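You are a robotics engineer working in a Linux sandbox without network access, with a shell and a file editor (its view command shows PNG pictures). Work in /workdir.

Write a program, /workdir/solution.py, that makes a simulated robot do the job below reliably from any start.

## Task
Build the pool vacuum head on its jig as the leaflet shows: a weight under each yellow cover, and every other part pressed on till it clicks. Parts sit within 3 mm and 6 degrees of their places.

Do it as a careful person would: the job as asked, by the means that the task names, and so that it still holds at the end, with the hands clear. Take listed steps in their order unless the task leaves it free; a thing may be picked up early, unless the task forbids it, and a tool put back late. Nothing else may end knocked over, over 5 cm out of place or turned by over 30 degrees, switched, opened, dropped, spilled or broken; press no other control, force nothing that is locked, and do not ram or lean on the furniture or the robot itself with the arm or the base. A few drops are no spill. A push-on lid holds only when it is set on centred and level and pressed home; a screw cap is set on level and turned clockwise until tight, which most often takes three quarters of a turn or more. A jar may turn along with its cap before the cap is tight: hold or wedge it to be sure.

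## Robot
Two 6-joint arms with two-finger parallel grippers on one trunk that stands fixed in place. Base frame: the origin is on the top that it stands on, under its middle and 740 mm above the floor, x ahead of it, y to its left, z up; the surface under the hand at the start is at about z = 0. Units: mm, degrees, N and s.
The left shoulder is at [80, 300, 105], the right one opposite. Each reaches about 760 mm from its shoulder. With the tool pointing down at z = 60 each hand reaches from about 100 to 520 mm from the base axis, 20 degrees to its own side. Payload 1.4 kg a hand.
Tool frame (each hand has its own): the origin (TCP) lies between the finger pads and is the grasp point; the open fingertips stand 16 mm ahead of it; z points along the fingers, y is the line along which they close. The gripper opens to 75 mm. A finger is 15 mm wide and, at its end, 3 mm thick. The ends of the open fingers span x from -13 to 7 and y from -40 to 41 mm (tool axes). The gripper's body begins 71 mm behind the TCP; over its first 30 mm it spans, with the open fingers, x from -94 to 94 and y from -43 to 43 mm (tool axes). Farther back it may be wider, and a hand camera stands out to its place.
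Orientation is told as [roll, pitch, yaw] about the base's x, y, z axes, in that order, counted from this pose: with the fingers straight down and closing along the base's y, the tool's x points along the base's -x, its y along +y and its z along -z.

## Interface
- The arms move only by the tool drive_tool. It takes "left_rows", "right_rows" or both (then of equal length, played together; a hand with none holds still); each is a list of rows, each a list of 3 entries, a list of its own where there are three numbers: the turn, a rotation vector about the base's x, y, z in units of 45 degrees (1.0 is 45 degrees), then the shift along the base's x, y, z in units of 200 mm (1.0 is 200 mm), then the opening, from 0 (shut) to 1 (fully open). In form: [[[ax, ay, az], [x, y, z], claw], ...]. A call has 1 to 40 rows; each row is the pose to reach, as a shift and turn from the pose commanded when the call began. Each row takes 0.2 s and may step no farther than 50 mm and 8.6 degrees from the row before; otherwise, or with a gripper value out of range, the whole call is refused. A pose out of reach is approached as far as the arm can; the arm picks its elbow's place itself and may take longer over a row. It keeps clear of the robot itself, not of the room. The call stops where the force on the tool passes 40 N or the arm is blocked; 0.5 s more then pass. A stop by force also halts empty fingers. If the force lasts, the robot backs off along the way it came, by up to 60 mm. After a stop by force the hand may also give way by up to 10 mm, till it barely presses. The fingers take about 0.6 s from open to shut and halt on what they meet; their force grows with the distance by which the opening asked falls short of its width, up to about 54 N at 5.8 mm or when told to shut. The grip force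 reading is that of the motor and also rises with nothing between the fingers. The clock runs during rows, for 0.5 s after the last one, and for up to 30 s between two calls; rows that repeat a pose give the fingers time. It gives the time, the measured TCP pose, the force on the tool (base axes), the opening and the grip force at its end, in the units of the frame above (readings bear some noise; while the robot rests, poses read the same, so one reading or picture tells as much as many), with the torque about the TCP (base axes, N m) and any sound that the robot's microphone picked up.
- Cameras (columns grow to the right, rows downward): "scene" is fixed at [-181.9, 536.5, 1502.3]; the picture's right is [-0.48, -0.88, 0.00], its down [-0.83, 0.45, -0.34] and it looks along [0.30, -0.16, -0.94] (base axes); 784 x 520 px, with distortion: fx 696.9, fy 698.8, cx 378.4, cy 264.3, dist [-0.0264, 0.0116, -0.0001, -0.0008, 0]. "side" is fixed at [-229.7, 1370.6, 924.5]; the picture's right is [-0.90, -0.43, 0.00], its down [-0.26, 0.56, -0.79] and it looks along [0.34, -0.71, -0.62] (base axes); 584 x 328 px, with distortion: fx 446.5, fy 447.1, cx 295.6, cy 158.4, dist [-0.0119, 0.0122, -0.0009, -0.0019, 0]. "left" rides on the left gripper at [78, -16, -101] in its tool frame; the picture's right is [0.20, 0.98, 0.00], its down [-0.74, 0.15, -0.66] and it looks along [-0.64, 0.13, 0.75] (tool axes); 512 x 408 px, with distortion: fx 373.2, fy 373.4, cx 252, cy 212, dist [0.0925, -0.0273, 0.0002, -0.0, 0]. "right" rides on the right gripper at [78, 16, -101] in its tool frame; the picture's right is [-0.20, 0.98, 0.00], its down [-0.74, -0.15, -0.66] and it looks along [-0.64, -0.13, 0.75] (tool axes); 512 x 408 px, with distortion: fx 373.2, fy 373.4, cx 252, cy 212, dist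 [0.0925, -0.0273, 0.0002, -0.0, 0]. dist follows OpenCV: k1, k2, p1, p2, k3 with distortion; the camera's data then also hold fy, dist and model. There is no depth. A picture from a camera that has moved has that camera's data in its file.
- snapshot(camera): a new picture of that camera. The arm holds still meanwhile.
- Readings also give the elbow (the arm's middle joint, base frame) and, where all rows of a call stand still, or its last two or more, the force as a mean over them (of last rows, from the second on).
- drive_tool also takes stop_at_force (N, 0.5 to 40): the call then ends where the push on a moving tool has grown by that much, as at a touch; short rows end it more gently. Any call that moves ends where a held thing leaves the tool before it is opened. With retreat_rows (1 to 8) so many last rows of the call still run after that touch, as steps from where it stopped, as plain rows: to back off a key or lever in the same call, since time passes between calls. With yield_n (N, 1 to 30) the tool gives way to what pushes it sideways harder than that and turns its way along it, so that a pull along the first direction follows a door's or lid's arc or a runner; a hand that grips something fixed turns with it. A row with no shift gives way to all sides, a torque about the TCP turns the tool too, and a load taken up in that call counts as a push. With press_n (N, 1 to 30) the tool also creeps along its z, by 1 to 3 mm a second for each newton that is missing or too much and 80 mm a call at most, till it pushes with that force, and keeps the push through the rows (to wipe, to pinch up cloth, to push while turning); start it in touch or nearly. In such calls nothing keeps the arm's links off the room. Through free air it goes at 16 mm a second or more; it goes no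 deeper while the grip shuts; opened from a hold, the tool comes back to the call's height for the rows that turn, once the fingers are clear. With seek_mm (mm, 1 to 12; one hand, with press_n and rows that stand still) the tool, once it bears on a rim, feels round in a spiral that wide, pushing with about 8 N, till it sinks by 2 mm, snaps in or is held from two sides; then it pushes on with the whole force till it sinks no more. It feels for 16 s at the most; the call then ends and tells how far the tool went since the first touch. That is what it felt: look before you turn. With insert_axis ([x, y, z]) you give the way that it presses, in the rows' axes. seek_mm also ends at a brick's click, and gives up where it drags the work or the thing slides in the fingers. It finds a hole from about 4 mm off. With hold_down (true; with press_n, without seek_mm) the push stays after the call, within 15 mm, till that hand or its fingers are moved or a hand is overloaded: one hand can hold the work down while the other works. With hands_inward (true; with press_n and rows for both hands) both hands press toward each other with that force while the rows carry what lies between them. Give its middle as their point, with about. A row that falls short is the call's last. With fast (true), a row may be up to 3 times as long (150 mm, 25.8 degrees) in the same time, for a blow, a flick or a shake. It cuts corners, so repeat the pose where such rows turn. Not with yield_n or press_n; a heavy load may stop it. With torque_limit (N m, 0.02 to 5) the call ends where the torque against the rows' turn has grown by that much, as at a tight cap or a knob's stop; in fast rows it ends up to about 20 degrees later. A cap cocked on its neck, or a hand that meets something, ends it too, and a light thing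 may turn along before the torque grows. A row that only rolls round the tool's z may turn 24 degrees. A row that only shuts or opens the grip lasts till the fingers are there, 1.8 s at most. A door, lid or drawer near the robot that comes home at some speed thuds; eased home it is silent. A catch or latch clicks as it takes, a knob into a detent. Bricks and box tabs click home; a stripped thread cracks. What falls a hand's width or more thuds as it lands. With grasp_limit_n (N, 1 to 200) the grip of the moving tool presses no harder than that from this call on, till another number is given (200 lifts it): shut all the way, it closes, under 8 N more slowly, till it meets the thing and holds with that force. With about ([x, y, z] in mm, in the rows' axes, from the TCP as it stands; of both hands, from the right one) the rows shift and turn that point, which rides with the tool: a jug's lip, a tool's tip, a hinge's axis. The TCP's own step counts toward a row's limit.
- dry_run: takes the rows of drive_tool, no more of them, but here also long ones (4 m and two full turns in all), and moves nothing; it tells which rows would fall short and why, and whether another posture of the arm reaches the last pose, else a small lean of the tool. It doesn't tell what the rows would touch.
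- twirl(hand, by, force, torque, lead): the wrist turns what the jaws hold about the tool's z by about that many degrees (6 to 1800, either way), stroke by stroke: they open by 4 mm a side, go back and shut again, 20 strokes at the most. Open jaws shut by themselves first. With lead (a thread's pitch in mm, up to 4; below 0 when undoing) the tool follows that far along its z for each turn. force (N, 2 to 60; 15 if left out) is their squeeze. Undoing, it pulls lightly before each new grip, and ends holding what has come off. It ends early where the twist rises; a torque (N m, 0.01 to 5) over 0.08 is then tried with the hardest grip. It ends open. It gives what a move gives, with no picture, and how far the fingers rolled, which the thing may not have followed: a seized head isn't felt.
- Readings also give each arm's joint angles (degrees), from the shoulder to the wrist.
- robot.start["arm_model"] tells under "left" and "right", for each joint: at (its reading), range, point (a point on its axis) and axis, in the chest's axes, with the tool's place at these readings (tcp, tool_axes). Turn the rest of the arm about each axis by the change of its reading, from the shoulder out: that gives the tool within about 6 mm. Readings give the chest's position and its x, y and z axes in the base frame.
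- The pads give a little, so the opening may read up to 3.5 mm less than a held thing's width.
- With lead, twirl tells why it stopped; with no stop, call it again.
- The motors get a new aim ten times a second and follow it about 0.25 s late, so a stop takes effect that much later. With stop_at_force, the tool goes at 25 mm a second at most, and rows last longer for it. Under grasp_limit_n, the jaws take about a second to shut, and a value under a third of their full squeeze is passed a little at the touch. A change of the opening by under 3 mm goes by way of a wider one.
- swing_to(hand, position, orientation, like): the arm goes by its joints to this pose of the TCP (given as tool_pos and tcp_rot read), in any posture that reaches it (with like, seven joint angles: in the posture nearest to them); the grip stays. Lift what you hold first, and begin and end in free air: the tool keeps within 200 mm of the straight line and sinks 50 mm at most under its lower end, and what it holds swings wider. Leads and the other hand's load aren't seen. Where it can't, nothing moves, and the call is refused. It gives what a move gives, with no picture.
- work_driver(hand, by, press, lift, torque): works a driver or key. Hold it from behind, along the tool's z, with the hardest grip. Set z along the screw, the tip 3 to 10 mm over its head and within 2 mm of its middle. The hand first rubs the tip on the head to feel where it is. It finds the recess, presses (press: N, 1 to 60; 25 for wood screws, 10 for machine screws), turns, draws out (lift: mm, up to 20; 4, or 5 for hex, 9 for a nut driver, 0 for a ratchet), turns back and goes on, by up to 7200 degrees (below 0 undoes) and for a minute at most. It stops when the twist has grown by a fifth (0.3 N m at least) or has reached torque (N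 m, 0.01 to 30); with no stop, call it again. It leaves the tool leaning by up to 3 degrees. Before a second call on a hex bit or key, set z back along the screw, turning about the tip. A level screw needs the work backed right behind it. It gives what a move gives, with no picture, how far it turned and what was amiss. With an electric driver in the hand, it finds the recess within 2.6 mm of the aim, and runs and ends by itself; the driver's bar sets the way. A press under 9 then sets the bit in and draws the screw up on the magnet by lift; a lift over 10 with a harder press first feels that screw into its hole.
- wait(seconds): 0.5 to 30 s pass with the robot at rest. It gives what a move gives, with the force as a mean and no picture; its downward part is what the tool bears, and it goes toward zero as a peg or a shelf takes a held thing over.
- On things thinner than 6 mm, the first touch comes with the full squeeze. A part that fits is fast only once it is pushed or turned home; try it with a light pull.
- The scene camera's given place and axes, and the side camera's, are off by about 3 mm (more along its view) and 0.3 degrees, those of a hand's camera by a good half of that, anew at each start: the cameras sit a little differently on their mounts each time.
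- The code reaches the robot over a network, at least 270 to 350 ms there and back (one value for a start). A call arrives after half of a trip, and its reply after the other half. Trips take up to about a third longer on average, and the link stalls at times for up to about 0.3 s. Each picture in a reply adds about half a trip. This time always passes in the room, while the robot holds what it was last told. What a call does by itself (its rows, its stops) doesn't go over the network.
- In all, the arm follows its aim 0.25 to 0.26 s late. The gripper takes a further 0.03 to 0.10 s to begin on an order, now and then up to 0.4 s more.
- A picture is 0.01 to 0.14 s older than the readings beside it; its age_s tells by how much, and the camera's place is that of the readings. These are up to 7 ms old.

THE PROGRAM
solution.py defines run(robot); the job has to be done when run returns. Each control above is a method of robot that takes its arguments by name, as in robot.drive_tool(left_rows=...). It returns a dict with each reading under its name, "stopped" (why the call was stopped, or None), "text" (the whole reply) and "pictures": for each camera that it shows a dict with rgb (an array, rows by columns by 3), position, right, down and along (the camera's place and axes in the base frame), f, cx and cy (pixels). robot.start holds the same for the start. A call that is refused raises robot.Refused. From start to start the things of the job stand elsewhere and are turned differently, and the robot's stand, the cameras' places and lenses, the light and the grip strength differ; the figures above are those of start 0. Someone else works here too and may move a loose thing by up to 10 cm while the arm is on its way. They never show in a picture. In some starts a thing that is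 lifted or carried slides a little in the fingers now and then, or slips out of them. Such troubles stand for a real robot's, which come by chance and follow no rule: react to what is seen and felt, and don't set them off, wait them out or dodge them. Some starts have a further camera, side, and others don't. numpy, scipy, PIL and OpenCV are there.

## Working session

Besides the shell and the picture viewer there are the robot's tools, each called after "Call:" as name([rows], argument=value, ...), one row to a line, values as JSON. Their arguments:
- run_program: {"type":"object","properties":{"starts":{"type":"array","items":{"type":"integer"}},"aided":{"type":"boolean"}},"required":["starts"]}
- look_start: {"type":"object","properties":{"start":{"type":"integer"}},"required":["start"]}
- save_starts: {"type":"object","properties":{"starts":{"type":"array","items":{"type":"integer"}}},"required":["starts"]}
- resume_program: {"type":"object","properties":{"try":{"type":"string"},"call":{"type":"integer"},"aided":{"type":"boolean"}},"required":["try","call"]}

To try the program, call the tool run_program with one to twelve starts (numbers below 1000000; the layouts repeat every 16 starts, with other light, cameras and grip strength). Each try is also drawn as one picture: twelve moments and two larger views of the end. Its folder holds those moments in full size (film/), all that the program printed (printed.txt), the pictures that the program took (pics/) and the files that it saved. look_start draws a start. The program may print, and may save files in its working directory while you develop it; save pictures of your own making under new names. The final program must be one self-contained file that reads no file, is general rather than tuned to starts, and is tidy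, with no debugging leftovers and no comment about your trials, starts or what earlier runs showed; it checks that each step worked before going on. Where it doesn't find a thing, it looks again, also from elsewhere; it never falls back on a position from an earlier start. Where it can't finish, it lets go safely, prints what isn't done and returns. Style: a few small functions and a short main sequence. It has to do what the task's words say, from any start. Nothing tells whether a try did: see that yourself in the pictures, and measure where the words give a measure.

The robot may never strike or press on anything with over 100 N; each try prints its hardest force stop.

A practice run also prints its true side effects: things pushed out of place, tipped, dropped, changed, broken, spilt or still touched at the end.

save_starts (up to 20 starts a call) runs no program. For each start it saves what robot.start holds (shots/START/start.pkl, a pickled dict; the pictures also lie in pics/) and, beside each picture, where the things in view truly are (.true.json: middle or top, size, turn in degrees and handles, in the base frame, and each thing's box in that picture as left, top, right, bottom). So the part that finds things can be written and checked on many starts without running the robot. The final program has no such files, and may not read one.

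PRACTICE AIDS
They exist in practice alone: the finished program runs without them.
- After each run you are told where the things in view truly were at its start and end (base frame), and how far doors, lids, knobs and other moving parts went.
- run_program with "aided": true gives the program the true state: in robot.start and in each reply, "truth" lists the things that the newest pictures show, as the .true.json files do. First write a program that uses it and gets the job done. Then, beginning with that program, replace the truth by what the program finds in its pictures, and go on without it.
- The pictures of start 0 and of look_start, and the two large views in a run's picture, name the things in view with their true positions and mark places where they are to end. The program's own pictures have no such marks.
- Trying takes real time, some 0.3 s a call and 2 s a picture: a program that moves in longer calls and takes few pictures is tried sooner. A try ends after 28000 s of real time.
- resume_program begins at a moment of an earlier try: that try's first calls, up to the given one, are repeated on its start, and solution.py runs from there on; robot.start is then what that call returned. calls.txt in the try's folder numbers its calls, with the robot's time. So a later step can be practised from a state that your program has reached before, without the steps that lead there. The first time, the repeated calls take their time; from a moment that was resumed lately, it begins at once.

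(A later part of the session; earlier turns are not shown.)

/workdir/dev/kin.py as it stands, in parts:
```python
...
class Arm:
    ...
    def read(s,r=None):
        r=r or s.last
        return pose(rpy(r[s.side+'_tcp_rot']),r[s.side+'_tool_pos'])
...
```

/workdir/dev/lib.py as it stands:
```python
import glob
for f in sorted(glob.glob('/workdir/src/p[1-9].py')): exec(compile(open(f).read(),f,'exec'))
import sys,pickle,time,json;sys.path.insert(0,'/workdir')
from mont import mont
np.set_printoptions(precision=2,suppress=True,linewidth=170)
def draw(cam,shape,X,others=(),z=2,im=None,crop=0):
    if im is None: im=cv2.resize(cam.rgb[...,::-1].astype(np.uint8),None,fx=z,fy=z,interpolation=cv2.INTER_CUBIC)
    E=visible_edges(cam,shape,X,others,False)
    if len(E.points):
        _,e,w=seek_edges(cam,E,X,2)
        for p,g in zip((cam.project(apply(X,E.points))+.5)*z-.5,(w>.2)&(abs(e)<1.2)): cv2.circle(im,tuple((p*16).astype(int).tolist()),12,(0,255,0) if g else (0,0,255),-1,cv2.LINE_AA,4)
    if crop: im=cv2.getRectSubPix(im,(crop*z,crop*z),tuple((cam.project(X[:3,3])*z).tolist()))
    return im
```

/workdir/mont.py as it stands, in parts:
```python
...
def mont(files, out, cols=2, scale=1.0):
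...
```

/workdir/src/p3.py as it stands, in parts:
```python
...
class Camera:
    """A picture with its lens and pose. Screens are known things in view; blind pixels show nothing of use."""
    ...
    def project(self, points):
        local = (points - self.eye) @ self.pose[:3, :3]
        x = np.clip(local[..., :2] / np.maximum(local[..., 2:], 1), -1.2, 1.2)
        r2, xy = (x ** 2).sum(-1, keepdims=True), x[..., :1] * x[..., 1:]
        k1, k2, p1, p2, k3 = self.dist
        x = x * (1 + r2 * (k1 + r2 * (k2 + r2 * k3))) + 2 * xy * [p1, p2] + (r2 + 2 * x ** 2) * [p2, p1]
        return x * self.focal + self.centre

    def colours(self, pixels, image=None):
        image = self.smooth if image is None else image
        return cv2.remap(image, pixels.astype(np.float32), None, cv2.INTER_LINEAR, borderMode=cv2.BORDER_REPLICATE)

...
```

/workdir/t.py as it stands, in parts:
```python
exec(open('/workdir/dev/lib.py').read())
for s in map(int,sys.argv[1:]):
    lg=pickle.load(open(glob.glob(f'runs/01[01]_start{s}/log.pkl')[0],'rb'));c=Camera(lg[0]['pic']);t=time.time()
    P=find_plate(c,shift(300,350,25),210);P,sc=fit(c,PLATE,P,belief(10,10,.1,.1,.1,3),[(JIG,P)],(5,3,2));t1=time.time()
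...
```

```bash
cd /workdir; cat dev/eng.py dev/exp1.py dev/exp.py dev/ba2.py; cat mont.py; ls shots | head -40; ls runs/008_start0 runs/008_start0/pics | head -70
```

```text
from kin import *
from scipy.spatial import ConvexHull
BLUE,WOOD,YELLOW,STEEL,WHITE,DARK,TABLE,METAL,FINGER,BLACK=range(10)
PAINT=np.array([[65,135,215],[175,135,85],[215,180,35],[112,115,120],[225,222,215],[75,78,84],[150,152,150],[150,150,155],[55,55,55],[45,47,52]],float)
def unit(v):
    v=np.asarray(v,float);return v/np.maximum(np.linalg.norm(v,axis=-1,keepdims=True),1e-9)
def box(x,y,z):
    x,y,z=[(-v/2,v/2) if np.isscalar(v) else v for v in (x,y,z)]
    return np.array([[a,b,c] for a in x for b in y for c in z],float)
def turned(*profile,n=28):
    a=np.arange(n)*2*np.pi/n
    return np.array([[r*np.cos(t),r*np.sin(t),z] for r,z in profile for t in a])
class Hull:
    def __init__(s,pts,step=2.):
        h=ConvexHull(pts);s.planes=np.unique(h.equations.round(5),axis=0);s.pts=pts[h.vertices]
        s.mid=(pts.max(0)+pts.min(0))/2;s.radius=np.linalg.norm(pts-s.mid,axis=1).max();rows=[]
        for f,(tri,nb) in enumerate(zip(h.simplices,h.neighbors)):
            for k,g in enumerate(nb):
                n1,n2=h.equations[f,:3],h.equations[g,:3]
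                if g>f and n1@n2<.9999:
                    a,b=pts[np.delete(tri,k)];L=np.linalg.norm(b-a);m=max(1,int(L/step))
                    rows+=[np.r_[a+(b-a)*(i+.5)/m,(b-a)/L,n1,n2] for i in range(m)]
        s.edges=np.array(rows).reshape(-1,4,3)
    def span(s,o,d):
        den=d@s.planes[:,:3].T;t=-(s.planes[:,:3]@o+s.planes[:,3])/np.where(np.abs(den)<1e-9,1e-9,den)
        tin,tout=np.where(den<=-1e-9,t,-1e9),np.where(den>-1e-9,t,1e9)
        return tin.max(1),tout.min(1),tin.argmax(1),tout.argmin(1)
class Model:
    def __init__(s): s.solids=[]
    def add(s,pts,paint,*holes,edges=True):
        s.solids.append((Hull(pts),paint,[Hull(h) for h in holes],edges))
        s.edges=np.concatenate([h.edges for b,_,hs,e in s.solids if e for h in [b]+hs] or [np.zeros((0,4,3))]);return s
    def cast(s,o,d):
        T,P,N=np.full(len(d),1e9),np.full(len(d),-1),np.zeros((len(d),3))
        for body,paint,holes,_ in s.solids:
            c=body.mid-o;i=np.flatnonzero((d@c)**2>c@c-body.radius**2)
            if not len(i): continue
            t,end,f,_=body.span(o,d[i]);n=body.planes[f,:3]
            for h in holes:
                a,b,_,g=h.span(o,d[i]);thru=(a<=t)&(t<b);t=np.where(thru,b,t);n=np.where(thru[:,None],-h.planes[g,:3],n)
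            k=(t<end)&(t>0)&(t<T[i]);i=i[k];T[i],P[i],N[i]=t[k],paint,n[k]
        return T,P,N
def cast(scene,d,up):
    """scene: [(model, pose in camera)], d unit rays -> depth, colour, index of thing"""
    T,C,W,M=np.full(len(d),1e9),np.tile(PAINT[TABLE]*.85,(len(d),1)),np.full(len(d),-1),np.full(len(d),TABLE)
    for j,(m,X) in enumerate(scene):
        t,p,n=m.cast(-X[:3,:3].T@X[:3,3],d@X[:3,:3]);k=t<T
        T[k],W[k],M[k]=t[k],j,p[k];C[k]=PAINT[p[k]]*(.62+.38*np.clip(n[k]@X[:3,:3].T@up,-.3,1))[:,None]
    return T,C,W,M
def render(cam,scene,up,s=1):
    h,w=cam.rgb.shape[:2];uv=np.stack(np.meshgrid(np.arange(0,w,s),np.arange(0,h,s)),-1)
    return cast(scene,unit(cam.rays(uv.reshape(-1,2))),up)[1].reshape(uv.shape[0],-1,3).astype(np.uint8)
I4=np.eye(4)
def samples(cam,model,X,others,up,mask=None,off=1.2):
    E=model.edges;P=apply(X,E[:,0]);V=E[:,1:]@X[:3,:3].T
    f1,f2=(V[:,1]*P).sum(1)<0,(V[:,2]*P).sum(1)<0
    k=((f1!=f2)|((V[:,1]*V[:,2]).sum(1)<.85))&(P[:,2]>25);E,P,V=E[k],P[k],V[k]
    uv=cam.project(P,I4);h,w=cam.rgb.shape[:2]
    k=(uv>4).all(1)&(uv<[w-5,h-5]).all(1)&(np.abs(P[:,:2])<P[:,2:]).all(1)&(np.abs((unit(P)*V[:,0]).sum(1))<.95)
    if mask is not None: k[k]=~mask[uv[k,1].astype(int),uv[k,0].astype(int)]
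    E,P,V=E[k],P[k],V[k]
    n=unit(np.cross(P,V[:,0]))*off/cam.K[0,0];r=np.linalg.norm(P,axis=1);d=unit(P)
    T,C,W,M=[a.reshape(2,len(P),*a.shape[1:]) for a in cast([(model,X)]+others,unit(np.r_[d+n,d-n]),up)]
    C*=np.where(T>r+2.5,.8,1)[...,None]
    step=C[0]-C[1];step[np.isin(M,(WHITE,STEEL,METAL,TABLE)).all(0)&(M[0]!=M[1])]=np.where(C[0,:,:1]>C[1,:,:1],30,-30)[np.isin(M,(WHITE,STEEL,METAL,TABLE)).all(0)&(M[0]!=M[1])];size=np.linalg.norm(step,axis=1);tol=3+r*.012
    k=(T.min(0)>r-tol)&((np.abs(T-r)<tol)&(W==0)).any(0)&(size>15)
    either=np.isin(M,(WHITE,STEEL,METAL,TABLE)).all(0)
    return dict(P=E[k,0],D=E[k,1],step=unit(step[k]),size=size[k],paint=M[:,k].T,either=either[k])
def search(cam,S,X,reach):
    P=apply(X,S['P']);D=S['D']@X[:3,:3].T;uv=cam.project(P,I4)
    n=unit(cam.project(P+.1*unit(np.cross(P,D)),I4)-uv);t=n[:,::-1]*[1,-1]
    k=np.arange(-int(reach)-2,int(reach)+3)
    if not hasattr(cam,'img'): cam.img=cv2.GaussianBlur(cam.rgb.astype(np.float32),(0,0),.6)
    line=0
    for a in (-1.5,0,1.5):
        m=(uv[:,None]+a*t[:,None]+k[None,:,None]*n[:,None]).astype(np.float32)
        line=line+cv2.remap(cam.img,m,None,cv2.INTER_LINEAR,borderMode=cv2.BORDER_REPLICATE)/3
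    line=(line*S['step'][:,None]).sum(2);g=line[:,2:]-line[:,:-2];g=np.where(S['either'][:,None],np.maximum(g,-.7*g),g)
    a,b,c=g[:,:-2],g[:,1:-1],g[:,2:];k=k[2:-2]
    peak=(b>=a)&(b>c)&(b>3)
    score=np.where(peak,np.sqrt(np.maximum(b,0))*np.exp(-.5*(k/(.8*reach))**2),0);j=score.argmax(1);i=np.arange(len(j))
    a,b,c=a[i,j],b[i,j],c[i,j];ok=peak[i,j]
    e=k[j]+np.where(ok,.5*(a-c)/np.minimum(a-2*b+c,-1e-6),0)
    return uv+e[:,None]*n,n,e,np.where(ok,np.clip(b/25,0,1),0)
def nudge(v): return pose(rot(v[3:]),v[:3])
def jac(cam,P,X,n):
    """pixel shift along n per mm and degree of a nudge in the model's frame"""
    Q=apply(X,P);f=cam.K[0,0]
    g=(np.c_[n,-(n*Q[:,:2]).sum(1)/Q[:,2]]*f/Q[:,2:])@X[:3,:3]
    return np.c_[g,np.cross(P,g)*np.pi/180]
def fit(cam,model,X,info,others=(),up=None,mask=None,reaches=(8,5,3,2),X0=None,only=None):
    X0=X if X0 is None else X0
    up=cam.T[2,:3] if up is None else up
    for reach in reaches:
        S=samples(cam,model,X,list(others),up,mask)
        if only is not None:
            k=only(S,reach);S={a:v[k] for a,v in S.items()}
        if len(S['P'])<8: return X,0,S,info
        for _ in range(3):
            q,n,e,w=search(cam,S,X,reach)
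            for _ in range(3):
                e=((q-cam.project(apply(X,S['P']),I4))*n).sum(1);J=jac(cam,S['P'],X,n);W=w/(1+(e/(.25*reach))**2)*.3
                D=inv(X0)@X;H=J.T@(J*W[:,None])+info
                X=X@nudge(np.linalg.solve(H,J.T@(W*e)-info@np.r_[D[:3,3],rotvec(D[:3,:3])]))
    q,n,e,w=search(cam,S,X,2);S['e'],S['w']=e,w
    return X,np.mean(w*(np.abs(e)<1.2)),S,H
def draw(cam,S,X,z=2,im=None):
    if im is None: im=cv2.resize(cam.rgb[...,::-1],None,fx=z,fy=z,interpolation=cv2.INTER_CUBIC)
    good=(S['w']>.2)&(np.abs(S['e'])<1.2) if 'e' in S else np.ones(len(S['P']),bool)
    for p,g in zip((cam.project(apply(X,S['P']),I4)+.5)*z-.5,good): cv2.circle(im,tuple((p*16).astype(int).tolist()),12,(0,255,0) if g else (0,0,255),-1,cv2.LINE_AA,4)
    return im
from geo import *
import pickle,sys
M=plate_model();WM=wheel_model(WG);WT=box_model(28,56,14,STEEL);CV=box_model(42,70,18,YELLOW)
BODY=np.zeros((408,512),bool);BODY[360:]=1
def look(L,model,X,tag,inf,others=(),reaches=(20,12,8,5,3,2),cam=None,only=None):
    cam=cam or L.see(tag);C=inv(cam.T)
    oth=[(finger_model(FG,L.last['left_finger_gap']),inv(L.cal.mount()))]+[(m,C@Y) for m,Y in others]
    Y,sc,S,H=fit(cam,model,C@X,inf,oth,mask=BODY,reaches=reaches,only=only)
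    cam.im=draw(cam,S,Y,2,getattr(cam,'im',None));cv2.imwrite('fit_%02d_%s.jpg'%(len(L.log),tag),cam.im)
    D=inv(X)@cam.T@Y;print('  fit',tag,'%.2f'%sc,len(S['P']),D[:3,3],rotvec(D[:3,:3]));return cam.T@Y,cam
def up(T,h): return pose(p=[0,0,h])@T
def high(L,T,z=135):
    T=T.copy();T[2,3]=max(z,T[2,3]);a=np.cross(unit(np.r_[T[:2,3]-[60,300],0]),[0,0,1])
    while margin(L.cal.toread(T))<3: T[:3,:3]=rot(a*3)@T[:3,:3]
    return T
def servo(L,T,n=3,tol=.4,**kw):
    A=L.aim(T);off=L.cmd[:3,3]-L.read()[:3,3]
    L.line(pose(A[:3,:3],A[:3,3]),**kw)
    for _ in range(n):
        e=A[:3,3]-L.read()[:3,3]
        if np.linalg.norm(e)<tol: break
        L.line(pose(p=e*.8)@L.cmd)
sig=lambda *s:np.diag(1/np.array(s,float)**2)
def pick(L,model,X,G,claw,inf,tag):
    L.go(high(L,up(X@G,50)),claw);L.go(high(L,up(X@G,45),0));X,_=look(L,model,X,tag,inf)
    servo(L,up(X@G,20),1);X,_=look(L,model,X,tag,inf,reaches=(8,5,3,2))
    servo(L,X@G,1);L.line(L.cmd,0);H=inv(L.tcp())@X
    L.line(up(L.cmd,10));L.go(high(L,up(L.tcp(),40)));return H
def place(L,model,H,P,S,tag,hs=(35,12),others=()):
    L.go(high(L,up(P@S@inv(H),50)))
    for h in hs:
        servo(L,up(P@S@inv(H),h))
        X,cam=look(L,model,L.tcp()@H,tag+'_held',sig(3,3,3,3,3,3),[(M,P)],reaches=(8,5,3,2));H=inv(L.tcp())@X
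        P,_=look(L,M,P,tag+'_held',info,[(model,X)]+[(m,P@Y) for m,Y in others],reaches=(8,5,3,2),cam=cam,only=strong)
        D=inv(P@S)@X;print('  REL',D[:3,3],rotvec(D[:3,:3]))
    servo(L,up(P@S@inv(H),hs[-1]))
    return P,H
def rel(L,model,H,P,S,tag):
    X,cam=look(L,model,L.tcp()@H,tag,sig(3,3,3,3,3,3),[(M,P)],reaches=(8,5,3,2))
    P,_=look(L,M,P,tag,info,[(model,X)],reaches=(8,5,3,2),cam=cam,only=strong)
    D=inv(P@S)@X;print('  REL',D[:3,3],rotvec(D[:3,:3]))
def run(robot):
    sys.stdout=open('out.txt','w',buffering=1)
    L=TArm(robot);P=pose(p=[267,348,25.7])
    calibrate(L,P,M)
    try:
        X=pose(rz(-173+180)@ry(90),[103,664,19]);G=inv(X)@tool([103,664,19+7+16],97)
        H=pick(L,WM,X,G,.5,sig(10,10,10,5,5,.1),'wh')
        S=pose(rx(90),[58,145,9]);A=[S@pose(rx(f)@rz(a)) for f in (0,180) for a in range(0,360,2)];S=max(A,key=lambda S:np.trace((S@inv(H))[:3,:3]@DOWN))
        P,H=place(L,WM,H,P,S,'wh',(40,22))
        for h in (15,10,7,4,2,0,-2,-4,-7): L.lin(up(P@S@inv(H),h),hold=2)
        rel(L,WM,H,P,S,'wh_in');L.line(L.cmd,.35);L.line(up(L.cmd,30));look(L,WM,P@S,'wh_done',sig(3,3,3,3,3,3),[(M,P)]);L.go(high(L,L.tcp()))
        CM=cuff_model(CG);X=pose(p=[431,450,0]);G=tool([0,0,62-14+0],0,0)
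        L.go(high(L,tool([400,450,140])),1);X,_=look(L,CM,X,'cuff0',sig(10,10,1,1,1,.1))
        H=pick(L,CM,X,G,.8,sig(10,10,1,1,1,.1),'cuff')
        S=pose(p=[-14,0,3])
        P,H=place(L,CM,H,P,S,'cuff',(35,20))
        for h in (15,10,7,4,2,0,-2,-4,-7): L.lin(up(P@S@inv(H),h),hold=2)
        rel(L,CM,H,P,S,'cuff_in');L.line(L.cmd,.8);L.line(up(L.cmd,35));look(L,CM,P@S,'cuff_done',sig(3,3,3,3,3,3),[(M,P)]);L.go(high(L,L.tcp(),160))
    finally:
        pickle.dump(L.log,open('log.pkl','wb'));sys.stdout.close();sys.stdout=sys.__stdout__
from geo import *
import pickle,sys
def run(robot):
    sys.stdout=open('out.txt','w',buffering=1)
    L=Arm(robot,'left');R=Arm(robot,'right')
    q=ik(L.cmd);r=ik(tool([360,300,220],0,-35));r[0]=q[0]
    L.joint(fk(r));s=ik(tool([460,300,220],0,-35));s[0]=-140;r[0]=-100;L.joint(fk(r));L.joint(fk(s))
    R.line(pose(p=[-60,-120,0])@R.cmd)
    L.snap('scene')
    if 'side' in robot.start['pictures']: L.snap('side')
    pickle.dump(L.log,open('log.pkl','wb'));sys.stdout.close();sys.stdout=sys.__stdout__
exec(open('/workdir/src/p1.py').read());exec(open('/workdir/src/p3.py').read())
import sys,pickle,glob,time;sys.path.insert(0,'/workdir')
from mont import mont
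from scipy.spatial import cKDTree
np.set_printoptions(precision=2,suppress=True,linewidth=170)
def draw(cam,shape,X,others=(),z=2,im=None,crop=0):
    if im is None: im=cv2.resize(cam.rgb[...,::-1].astype(np.uint8),None,fx=z,fy=z,interpolation=cv2.INTER_CUBIC)
    E=visible_edges(cam,shape,X,others,False)
    if len(E.points):
        _,e,w=seek_edges(cam,E,X,2)
        for p,g in zip((cam.project(apply(X,E.points))+.5)*z-.5,(w>.2)&(abs(e)<1.2)): cv2.circle(im,tuple((p*16).astype(int).tolist()),12,(0,255,0) if g else (0,0,255),-1,cv2.LINE_AA,4)
    if crop: im=cv2.getRectSubPix(im,(crop*z,crop*z),tuple((cam.project(X[:3,3])*z).tolist()))
    return im
def bundle(build,g,views,free,reaches):
    """views: [cam,X,anchor,prior,others]"""
    for reach in reaches:
        M=build(**g);key=lambda m:np.c_[m.edges[:,0],3*(m.edges[:,2]+m.edges[:,3])];dP=[]
        for a in free:
            M2=build(**{**g,a:g[a]+.013});d,i=cKDTree(key(M2)).query(key(M));D=(M2.edges[i,0]-M.edges[:,0])/.013;D[d>.06]=0;dP.append(D)
        dP=np.stack(dP,-1);tree=cKDTree(np.c_[M.edges[:,0],M.edges[:,1]]);A=np.eye(len(free))*.5;b=np.zeros(len(free));sc=[]
        for v in views:
            cam,X,anchor,prior,others=v
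            X,s=fit(cam,M,X,prior,others,(reach,),anchor);v[1]=X;sc.append(s)
            E=visible_edges(cam,M,X,others,False);n,e,w=seek_edges(cam,E,X,reach)
            local=(apply(X,E.points)-cam.eye)@cam.pose[:3,:3]
            pull=np.c_[n,-(n*local[:,:2]).sum(1)/local[:,2]]*cam.focal[0]/local[:,2:]@cam.pose[:3,:3].T@X[:3,:3]
            J=np.c_[pull,np.radians(np.cross(E.points,pull))];W=.3*w/(1+(e/(.35*reach))**2)
            G=np.einsum('ij,ijk->ik',pull,dP[tree.query(np.c_[E.points,E.along])[1]])
            Hi=inv(J.T@(J*W[:,None])+prior);B=J.T@(G*W[:,None])
            A+=G.T@(G*W[:,None])-B.T@Hi@B;b+=G.T@(W*e)-B.T@Hi@(J.T@(W*e)-prior@twist(inv(anchor)@X))
        for a,x in zip(free,np.clip(np.linalg.solve(A,b)*1.5,-1.5,1.5)): g[a]=round(float(g[a]+x),2)
    print('score',np.array(sc),g)
    return g
def fingers(gap):
    sections=[box(x,np.add(y,gap/2),(z,z)) for x,y,z in (((-1.8,5.5),(0,3.3),16),((-16.7,7.2),(0,4.2),0),((-37.8,8.1),(1.3,10.4),-24),((-62.7,6.5),(3,23.3),-50),((-62.7,6.5),(3,23.3),-64))]
    return Shape(*[(BLACK,np.r_[a,b]*[1,s,1]) for s in(1,-1) for a,b in zip(sections,sections[1:])])
def oldcam(e,dz=0):
    c=Camera(e['pic']);c.pose=shift(z=dz)@e['T'];c.screens=[(fingers(e['gap']),shift(z=dz)@e['tcp'])];c.blind[360:]=1;return c
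import sys, cv2, numpy as np
def mont(files, out, cols=2, scale=1.0):
    ims=[cv2.imread(f) if isinstance(f,str) else f for f in files]
    ims=[cv2.resize(i,None,fx=scale,fy=scale,interpolation=cv2.INTER_CUBIC if scale>1 else cv2.INTER_AREA) for i in ims]
    h=max(i.shape[0] for i in ims); w=max(i.shape[1] for i in ims)
    rows=(len(ims)+cols-1)//cols
    M=np.zeros((rows*h,cols*w,3),np.uint8)
    for k,i in enumerate(ims):
        r,c=divmod(k,cols); M[r*h:r*h+i.shape[0],c*w:c*w+i.shape[1]]=i
    cv2.imwrite(out,M)
if __name__=='__main__':
    mont(sys.argv[4:],sys.argv[1],int(sys.argv[2]),float(sys.argv[3]))
0
1
10
11
12
13
14
15
2
3
4
5
6
7
8
9
runs/008_start0:
calls.txt
film
film.png
fit_07_wh.jpg
fit_08_wh.jpg
fit_09_wh_held.jpg
fit_10_wh_held.jpg
fit_11_wh_in.jpg
fit_12_wh_done.jpg
fit_13_cuff0.jpg
fit_14_cuff.jpg
fit_15_cuff.jpg
fit_16_cuff_held.jpg
fit_17_cuff_held.jpg
fit_18_cuff_in.jpg
fit_19_cuff_done.jpg
log.pkl
out.txt
pics
printed.txt
solution.py

runs/008_start0/pics:
000_left.json
000_left.png
000_right.json
000_right.png
000_scene.json
000_scene.png
000_side.json
000_side.png
002_left.json
002_left.png
005_left.json
005_left.png
007_left.json
007_left.png
010_left.json
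010_left.png
013_left.json
013_left.png
015_left.json
015_left.png
019_left.json
019_left.png
022_left.json
022_left.png
033_left.json
033_left.png
037_left.json
037_left.png
054_left.json
054_left.png
057_left.json
057_left.png
061_left.json
061_left.png
064_left.json
064_left.png
068_left.json
068_left.png
080_left.json
080_left.png
082_left.json
082_left.png
096_left.json
096_left.png
099_left.json
099_left.png
```

View /workdir/start0/pics/000_scene.png

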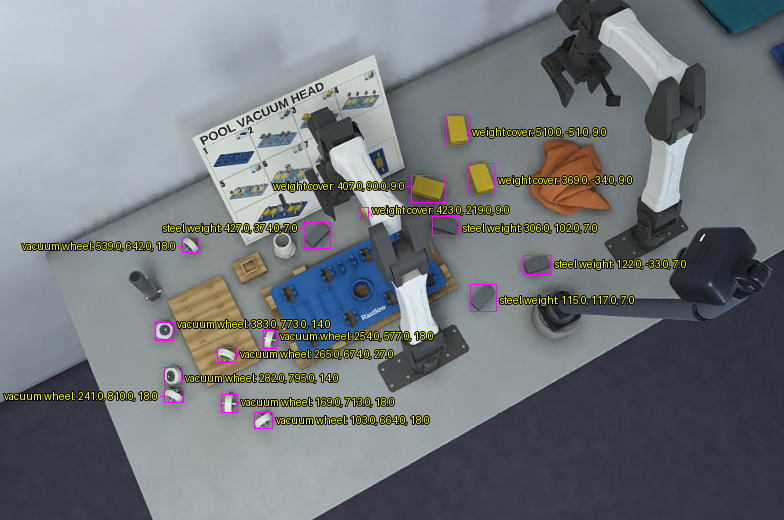

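```bash
cd /workdir; cat > t12.py <<'E'
exec(open('/workdir/dev/lib.py').read())
ims=[]
for s in range(16,32):
    lg=pickle.load(open(glob.glob(f'runs/01[01]_start{s}/log.pkl')[0],'rb'));c=Camera(lg[0]['pic'])
    x,y=np.meshgrid(np.arange(700,-60,-2.),np.arange(950,-250,-2.),indexing='ij')
    im=c.colours(c.project(np.dstack([x,y,np.full(x.shape,10)])),c.rgb)[...,::-1].astype(np.uint8).copy()
    cv2.putText(im,str(s-16),(5,25),0,.8,(0,0,255),2);ims.append(im)
mont(ims[:8],'v/a.png',2,1.0);mont(ims[8:],'v/b.png',2,1.0)
E
python3 t12.py; cat runs/008_start0/out.txt | head -70
```

```text
1.7 cmd [256.34 327.03 142.45] read [256.8, 325.5, 142.1] [-0.4, 3.9, 0.1] F [-4.8, -1.1, -2.8] gap 74.8  
cal 0.71 [ 0.02 -0.   -0.06 -0.01 -0.02  0.01]
5.7 cmd [269.5  246.22 127.43] read [269.6, 246.0, 127.1] [2.8, 21.2, -67.6] F [-4.1, 2.5, -1.7] gap 74.8  
cal 0.72 [-0.09  0.01  0.   -0.01  0.03 -0.1 ]
8.4 cmd [251.8  372.04 125.73] read [253.0, 373.0, 126.0] [-6.7, 21.9, -73.3] F [3.1, -1.0, 1.6] gap 74.8  
cal 0.75 [ 0.09 -0.11  0.27  0.02 -0.07 -0.14]
11.5 cmd [264.89 475.8  124.48] read [263.5, 476.8, 124.3] [-2.1, 15.0, -47.9] F [-2.3, -1.6, 0.0] gap 74.8  
cal 0.77 [-0.13 -0.17 -0.04  0.17 -0.04 -0.01]
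17.0 cmd [251.45 443.78 129.3 ] read [250.3, 443.9, 128.6] [0.9, 12.6, 77.6] F [-1.8, -2.9, -1.6] gap 74.8  
cal 0.74 [-0.14 -0.13  0.06 -0.09 -0.01  0.12]
20.0 cmd [267.67 286.81 118.33] read [266.2, 287.8, 118.4] [-3.6, 12.9, 62.6] F [-0.5, 1.0, -0.4] gap 74.8  
cal 0.69 [ 0.19  0.58  0.26  0.03 -0.04  0.06]
[-6.92 -4.66  0.75 -0.13 -0.34 -0.47 -0.15 -0.16 -2.47  1.46 -1.93 -1.23 -0.36 -0.57  0.01 -0.1   0.01] [0.27 0.36 0.22 0.08 0.06 0.13]
24.7 cmd [112.36 658.82 138.46] read [112.2, 658.4, 137.6] [-2.4, -3.8, 99.4] F [-1.2, -7.8, -3.9] gap 37.9  
26.0 cmd [112.1  659.04  91.67] read [111.6, 658.7, 91.6] [-0.8, 1.9, 99.4] F [-0.3, 2.8, 2.2] gap 37.9  
  fit wh 0.58 120 [-2.96 -1.73  2.04] [ 0.91 -4.84 -0.  ]
27.7 cmd [112.65 657.76  69.78] read [112.3, 657.6, 68.9] [-5.4, 1.9, 98.4] F [0.1, 3.0, 1.4] gap 37.9  
28.8 cmd [112.93 657.89  70.49] read [112.4, 658.5, 69.8] [-5.4, 1.8, 98.4] F [0.2, -3.7, -1.3] gap 37.9  
  fit wh 0.64 101 [ 4.69  2.39 -1.  ] [ 0.2  -0.95 -0.  ]
30.4 cmd [111.37 660.32  45.1 ] read [111.3, 660.5, 45.1] [-6.4, 2.0, 98.0] F [0.4, 4.9, 1.3] gap 37.9  
31.7 cmd [111.37 660.32  45.1 ] read [111.3, 660.2, 44.9] [-6.4, 2.0, 98.1] F [0.5, -0.1, -0.4] gap 13.0  
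32.7 cmd [111.37 660.32  55.1 ] read [111.4, 660.3, 53.9] [-6.4, 2.1, 98.1] F [0.7, -0.5, -2.3] gap 13.0  
34.0 cmd [111.85 659.66 139.35] read [110.9, 658.7, 137.8] [-7.0, -0.8, 98.2] F [-0.2, -3.6, -2.0] gap 13.0  
37.3 cmd [324.96 489.33 136.37] read [326.0, 489.3, 135.0] [-2.0, 1.0, 2.4] F [4.7, 2.3, 0.2] gap 13.0  
38.4 cmd [324.98 489.56  98.96] read [325.6, 488.9, 98.7] [-2.1, 1.1, 2.3] F [2.6, 2.9, 1.5] gap 13.0  
39.4 cmd [324.49 490.09  99.16] read [325.4, 489.2, 98.5] [-2.1, 1.1, 2.4] F [0.7, 0.2, -0.1] gap 13.0  
40.5 cmd [324.16 490.37  99.52] read [325.2, 489.3, 98.8] [-2.1, 1.1, 2.4] F [-1.2, -0.1, -0.3] gap 13.0  
  fit wh_held 0.60 93 [-0.59 -0.21 -0.5 ] [ 0.18 -0.55 -0.1 ]
  fit wh_held 0.75 474 [ 0.16  1.15 -1.23] [ 0.3  -0.    0.32]
  REL [-40.92   0.78   0.88] [ 0.32 -0.91 -0.  ]
42.4 cmd [324.54 490.3   79.73] read [325.3, 490.3, 79.9] [-1.3, 1.1, 2.6] F [-3.5, -1.5, 0.4] gap 13.0  
43.4 cmd [323.93 490.3   79.6 ] read [324.6, 490.2, 79.8] [-1.4, 1.2, 2.7] F [1.7, 1.0, 0.6] gap 13.0  
  fit wh_held 0.63 92 [-1.03 -0.48  0.02] [-0.02  0.06 -0.01]
  fit wh_held 0.75 439 [-0.22 -0.58  0.42] [-0.18  0.   -0.22]
  REL [-23.09  -0.66  -0.74] [-0.23  0.02 -0.12]
45.3 cmd [325.32 489.65  78.71] read [324.7, 489.5, 78.9] [-1.5, 1.2, 2.7] F [-2.4, -0.8, -1.1] gap 13.0  
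46.4 cmd [325.82 489.77  78.55] read [324.7, 489.5, 78.9] [-1.5, 1.2, 2.6] F [-2.1, -0.8, -0.9] gap 13.0  
47.4 cmd [326.32 489.89  78.39] read [325.4, 489.7, 77.9] [-1.5, 1.3, 2.6] F [-1.8, -1.5, -0.6] gap 13.0  
48.5 cmd [326.26 489.85  79.04] read [325.5, 489.7, 78.0] [-1.5, 1.3, 2.6] F [-1.3, -0.8, -0.9] gap 13.0  
50.0 cmd [325.32 489.69  71.7 ] read [324.8, 489.3, 71.6] [-1.4, 1.2, 2.6] F [-0.3, -0.2, 0.4] gap 13.0  
51.4 cmd [325.32 489.72  66.7 ] read [324.5, 489.6, 67.3] [-1.4, 1.1, 2.7] F [-0.2, 0.2, 1.3] gap 13.0  
52.9 cmd [325.32 489.73  63.7 ] read [324.4, 489.4, 64.0] [-1.4, 1.1, 2.7] F [-0.5, 0.5, 1.0] gap 13.0  
54.3 cmd [325.32 489.75  60.7 ] read [325.3, 489.3, 62.0] [-1.3, 1.0, 2.7] F [1.5, 1.6, 3.5] gap 12.9  
55.8 cmd [325.32 489.76  58.7 ] read [326.5, 490.1, 59.8] [-1.2, 0.8, 2.6] F [0.2, 0.3, 1.6] gap 12.9  
57.2 cmd [325.32 489.77  56.7 ] read [326.4, 490.4, 57.3] [-1.2, 0.7, 2.7] F [2.3, 2.1, 4.6] gap 12.9  
58.6 cmd [325.31 489.78  54.7 ] read [326.3, 490.6, 56.9] [-1.1, 0.6, 2.7] F [2.9, 1.9, 8.3] gap 12.9  
60.1 cmd [325.31 489.79  52.7 ] read [326.6, 490.6, 56.6] [-1.1, 0.6, 2.7] F [3.0, 2.0, 11.5] gap 12.9  
61.6 cmd [325.31 489.81  49.7 ] read [326.3, 490.6, 56.0] [-1.1, 0.6, 2.7] F [3.5, 2.4, 16.5] gap 12.9  
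  fit wh_in 0.56 82 [-0.61 -0.47  0.1 ] [ 0.36 -0.25 -0.06]
  fit wh_in 0.78 371 [-0.49 -0.09 -1.65] [-0.05 -0.27 -0.07]
  REL [-1.52  1.14 -1.06] [0.07 0.14 0.13]
63.7 cmd [325.31 489.81  49.7 ] read [326.9, 494.7, 56.0] [-0.1, 0.2, 2.1] F [2.2, 2.6, 17.0] gap 25.6  
64.8 cmd [325.31 489.81  79.7 ] read [323.5, 491.1, 78.3] [-1.1, 1.2, 2.3] F [-1.8, -1.7, -2.0] gap 25.6  
  fit wh_done 0.54 98 [0.38 0.99 0.47] [ 1.17 -1.08  0.12]
66.8 cmd [323.6  490.86 136.2 ] read [322.8, 490.7, 135.8] [-1.0, 1.3, 2.4] F [-3.4, -2.6, -3.8] gap 25.6  
68.3 cmd [398.99 448.19 140.57] read [399.0, 447.0, 140.6] [0.4, -3.8, 2.0] F [-8.2, -3.1, -2.9] gap 75.0  
  fit cuff0 0.61 192 [-1.73  3.65  0.82] [-0.45  1.79  0.  ]
70.0 cmd [429.84 452.74 135.02] read [429.6, 451.8, 135.4] [2.0, -7.5, 1.9] F [-1.6, -0.3, -1.2] gap 59.9  
71.3 cmd [429.36 452.71  95.77] read [428.9, 452.5, 96.9] [-1.1, 0.4, 2.3] F [1.0, 0.0, 1.5] gap 59.9  
  fit cuff 0.63 170 [-0.06  0.43  1.01] [-0.01  0.27 -0.  ]
73.2 cmd [429.49 453.22  72.51] read [429.5, 452.6, 72.5] [-2.3, 3.8, 2.3] F [-10.1, -3.5, -2.7] gap 59.9  
74.5 cmd [429.48 453.72  72.52] read [430.2, 452.8, 72.7] [-2.2, 3.7, 2.3] F [-4.0, -1.2, -0.8] gap 59.9  
  fit cuff 0.63 169 [-0.56 -0.24  1.27] [ 0.14  0.13 -0.  ]
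76.2 cmd [429.13 452.99  53.8 ] read [429.4, 452.9, 53.6] [-2.2, 3.7, 2.3] F [5.5, 1.6, 1.5] gap 59.9  
77.9 cmd [429.13 452.99  53.8 ] read [429.7, 453.3, 53.5] [-2.2, 3.8, 2.4] F [-1.0, -0.8, 0.6] gap 37.2  
79.0 cmd [429.13 452.99  63.8 ] read [429.3, 453.1, 62.0] [-2.3, 3.9, 2.4] F [-4.9, -1.5, -2.6] gap 37.2  
80.3 cmd [429.92 453.07 135.08] read [430.0, 452.2, 133.0] [1.8, -7.4, 2.1] F [-3.2, -1.4, -3.1] gap 37.2  
82.1 cmd [252.3  347.09 135.88] read [253.7, 346.8, 135.7] [-1.7, 2.0, 2.3] F [3.4, 2.3, 1.2] gap 37.2  
83.2 cmd [252.25 347.16 111.51] read [253.6, 346.6, 112.0] [-1.7, 2.1, 2.4] F [0.8, 0.3, 1.5] gap 37.2  
84.2 cmd [251.17 347.61 111.12] read [251.9, 346.6, 111.5] [-1.7, 2.2, 2.5] F [3.6, 1.5, 0.9] gap 37.2  
```

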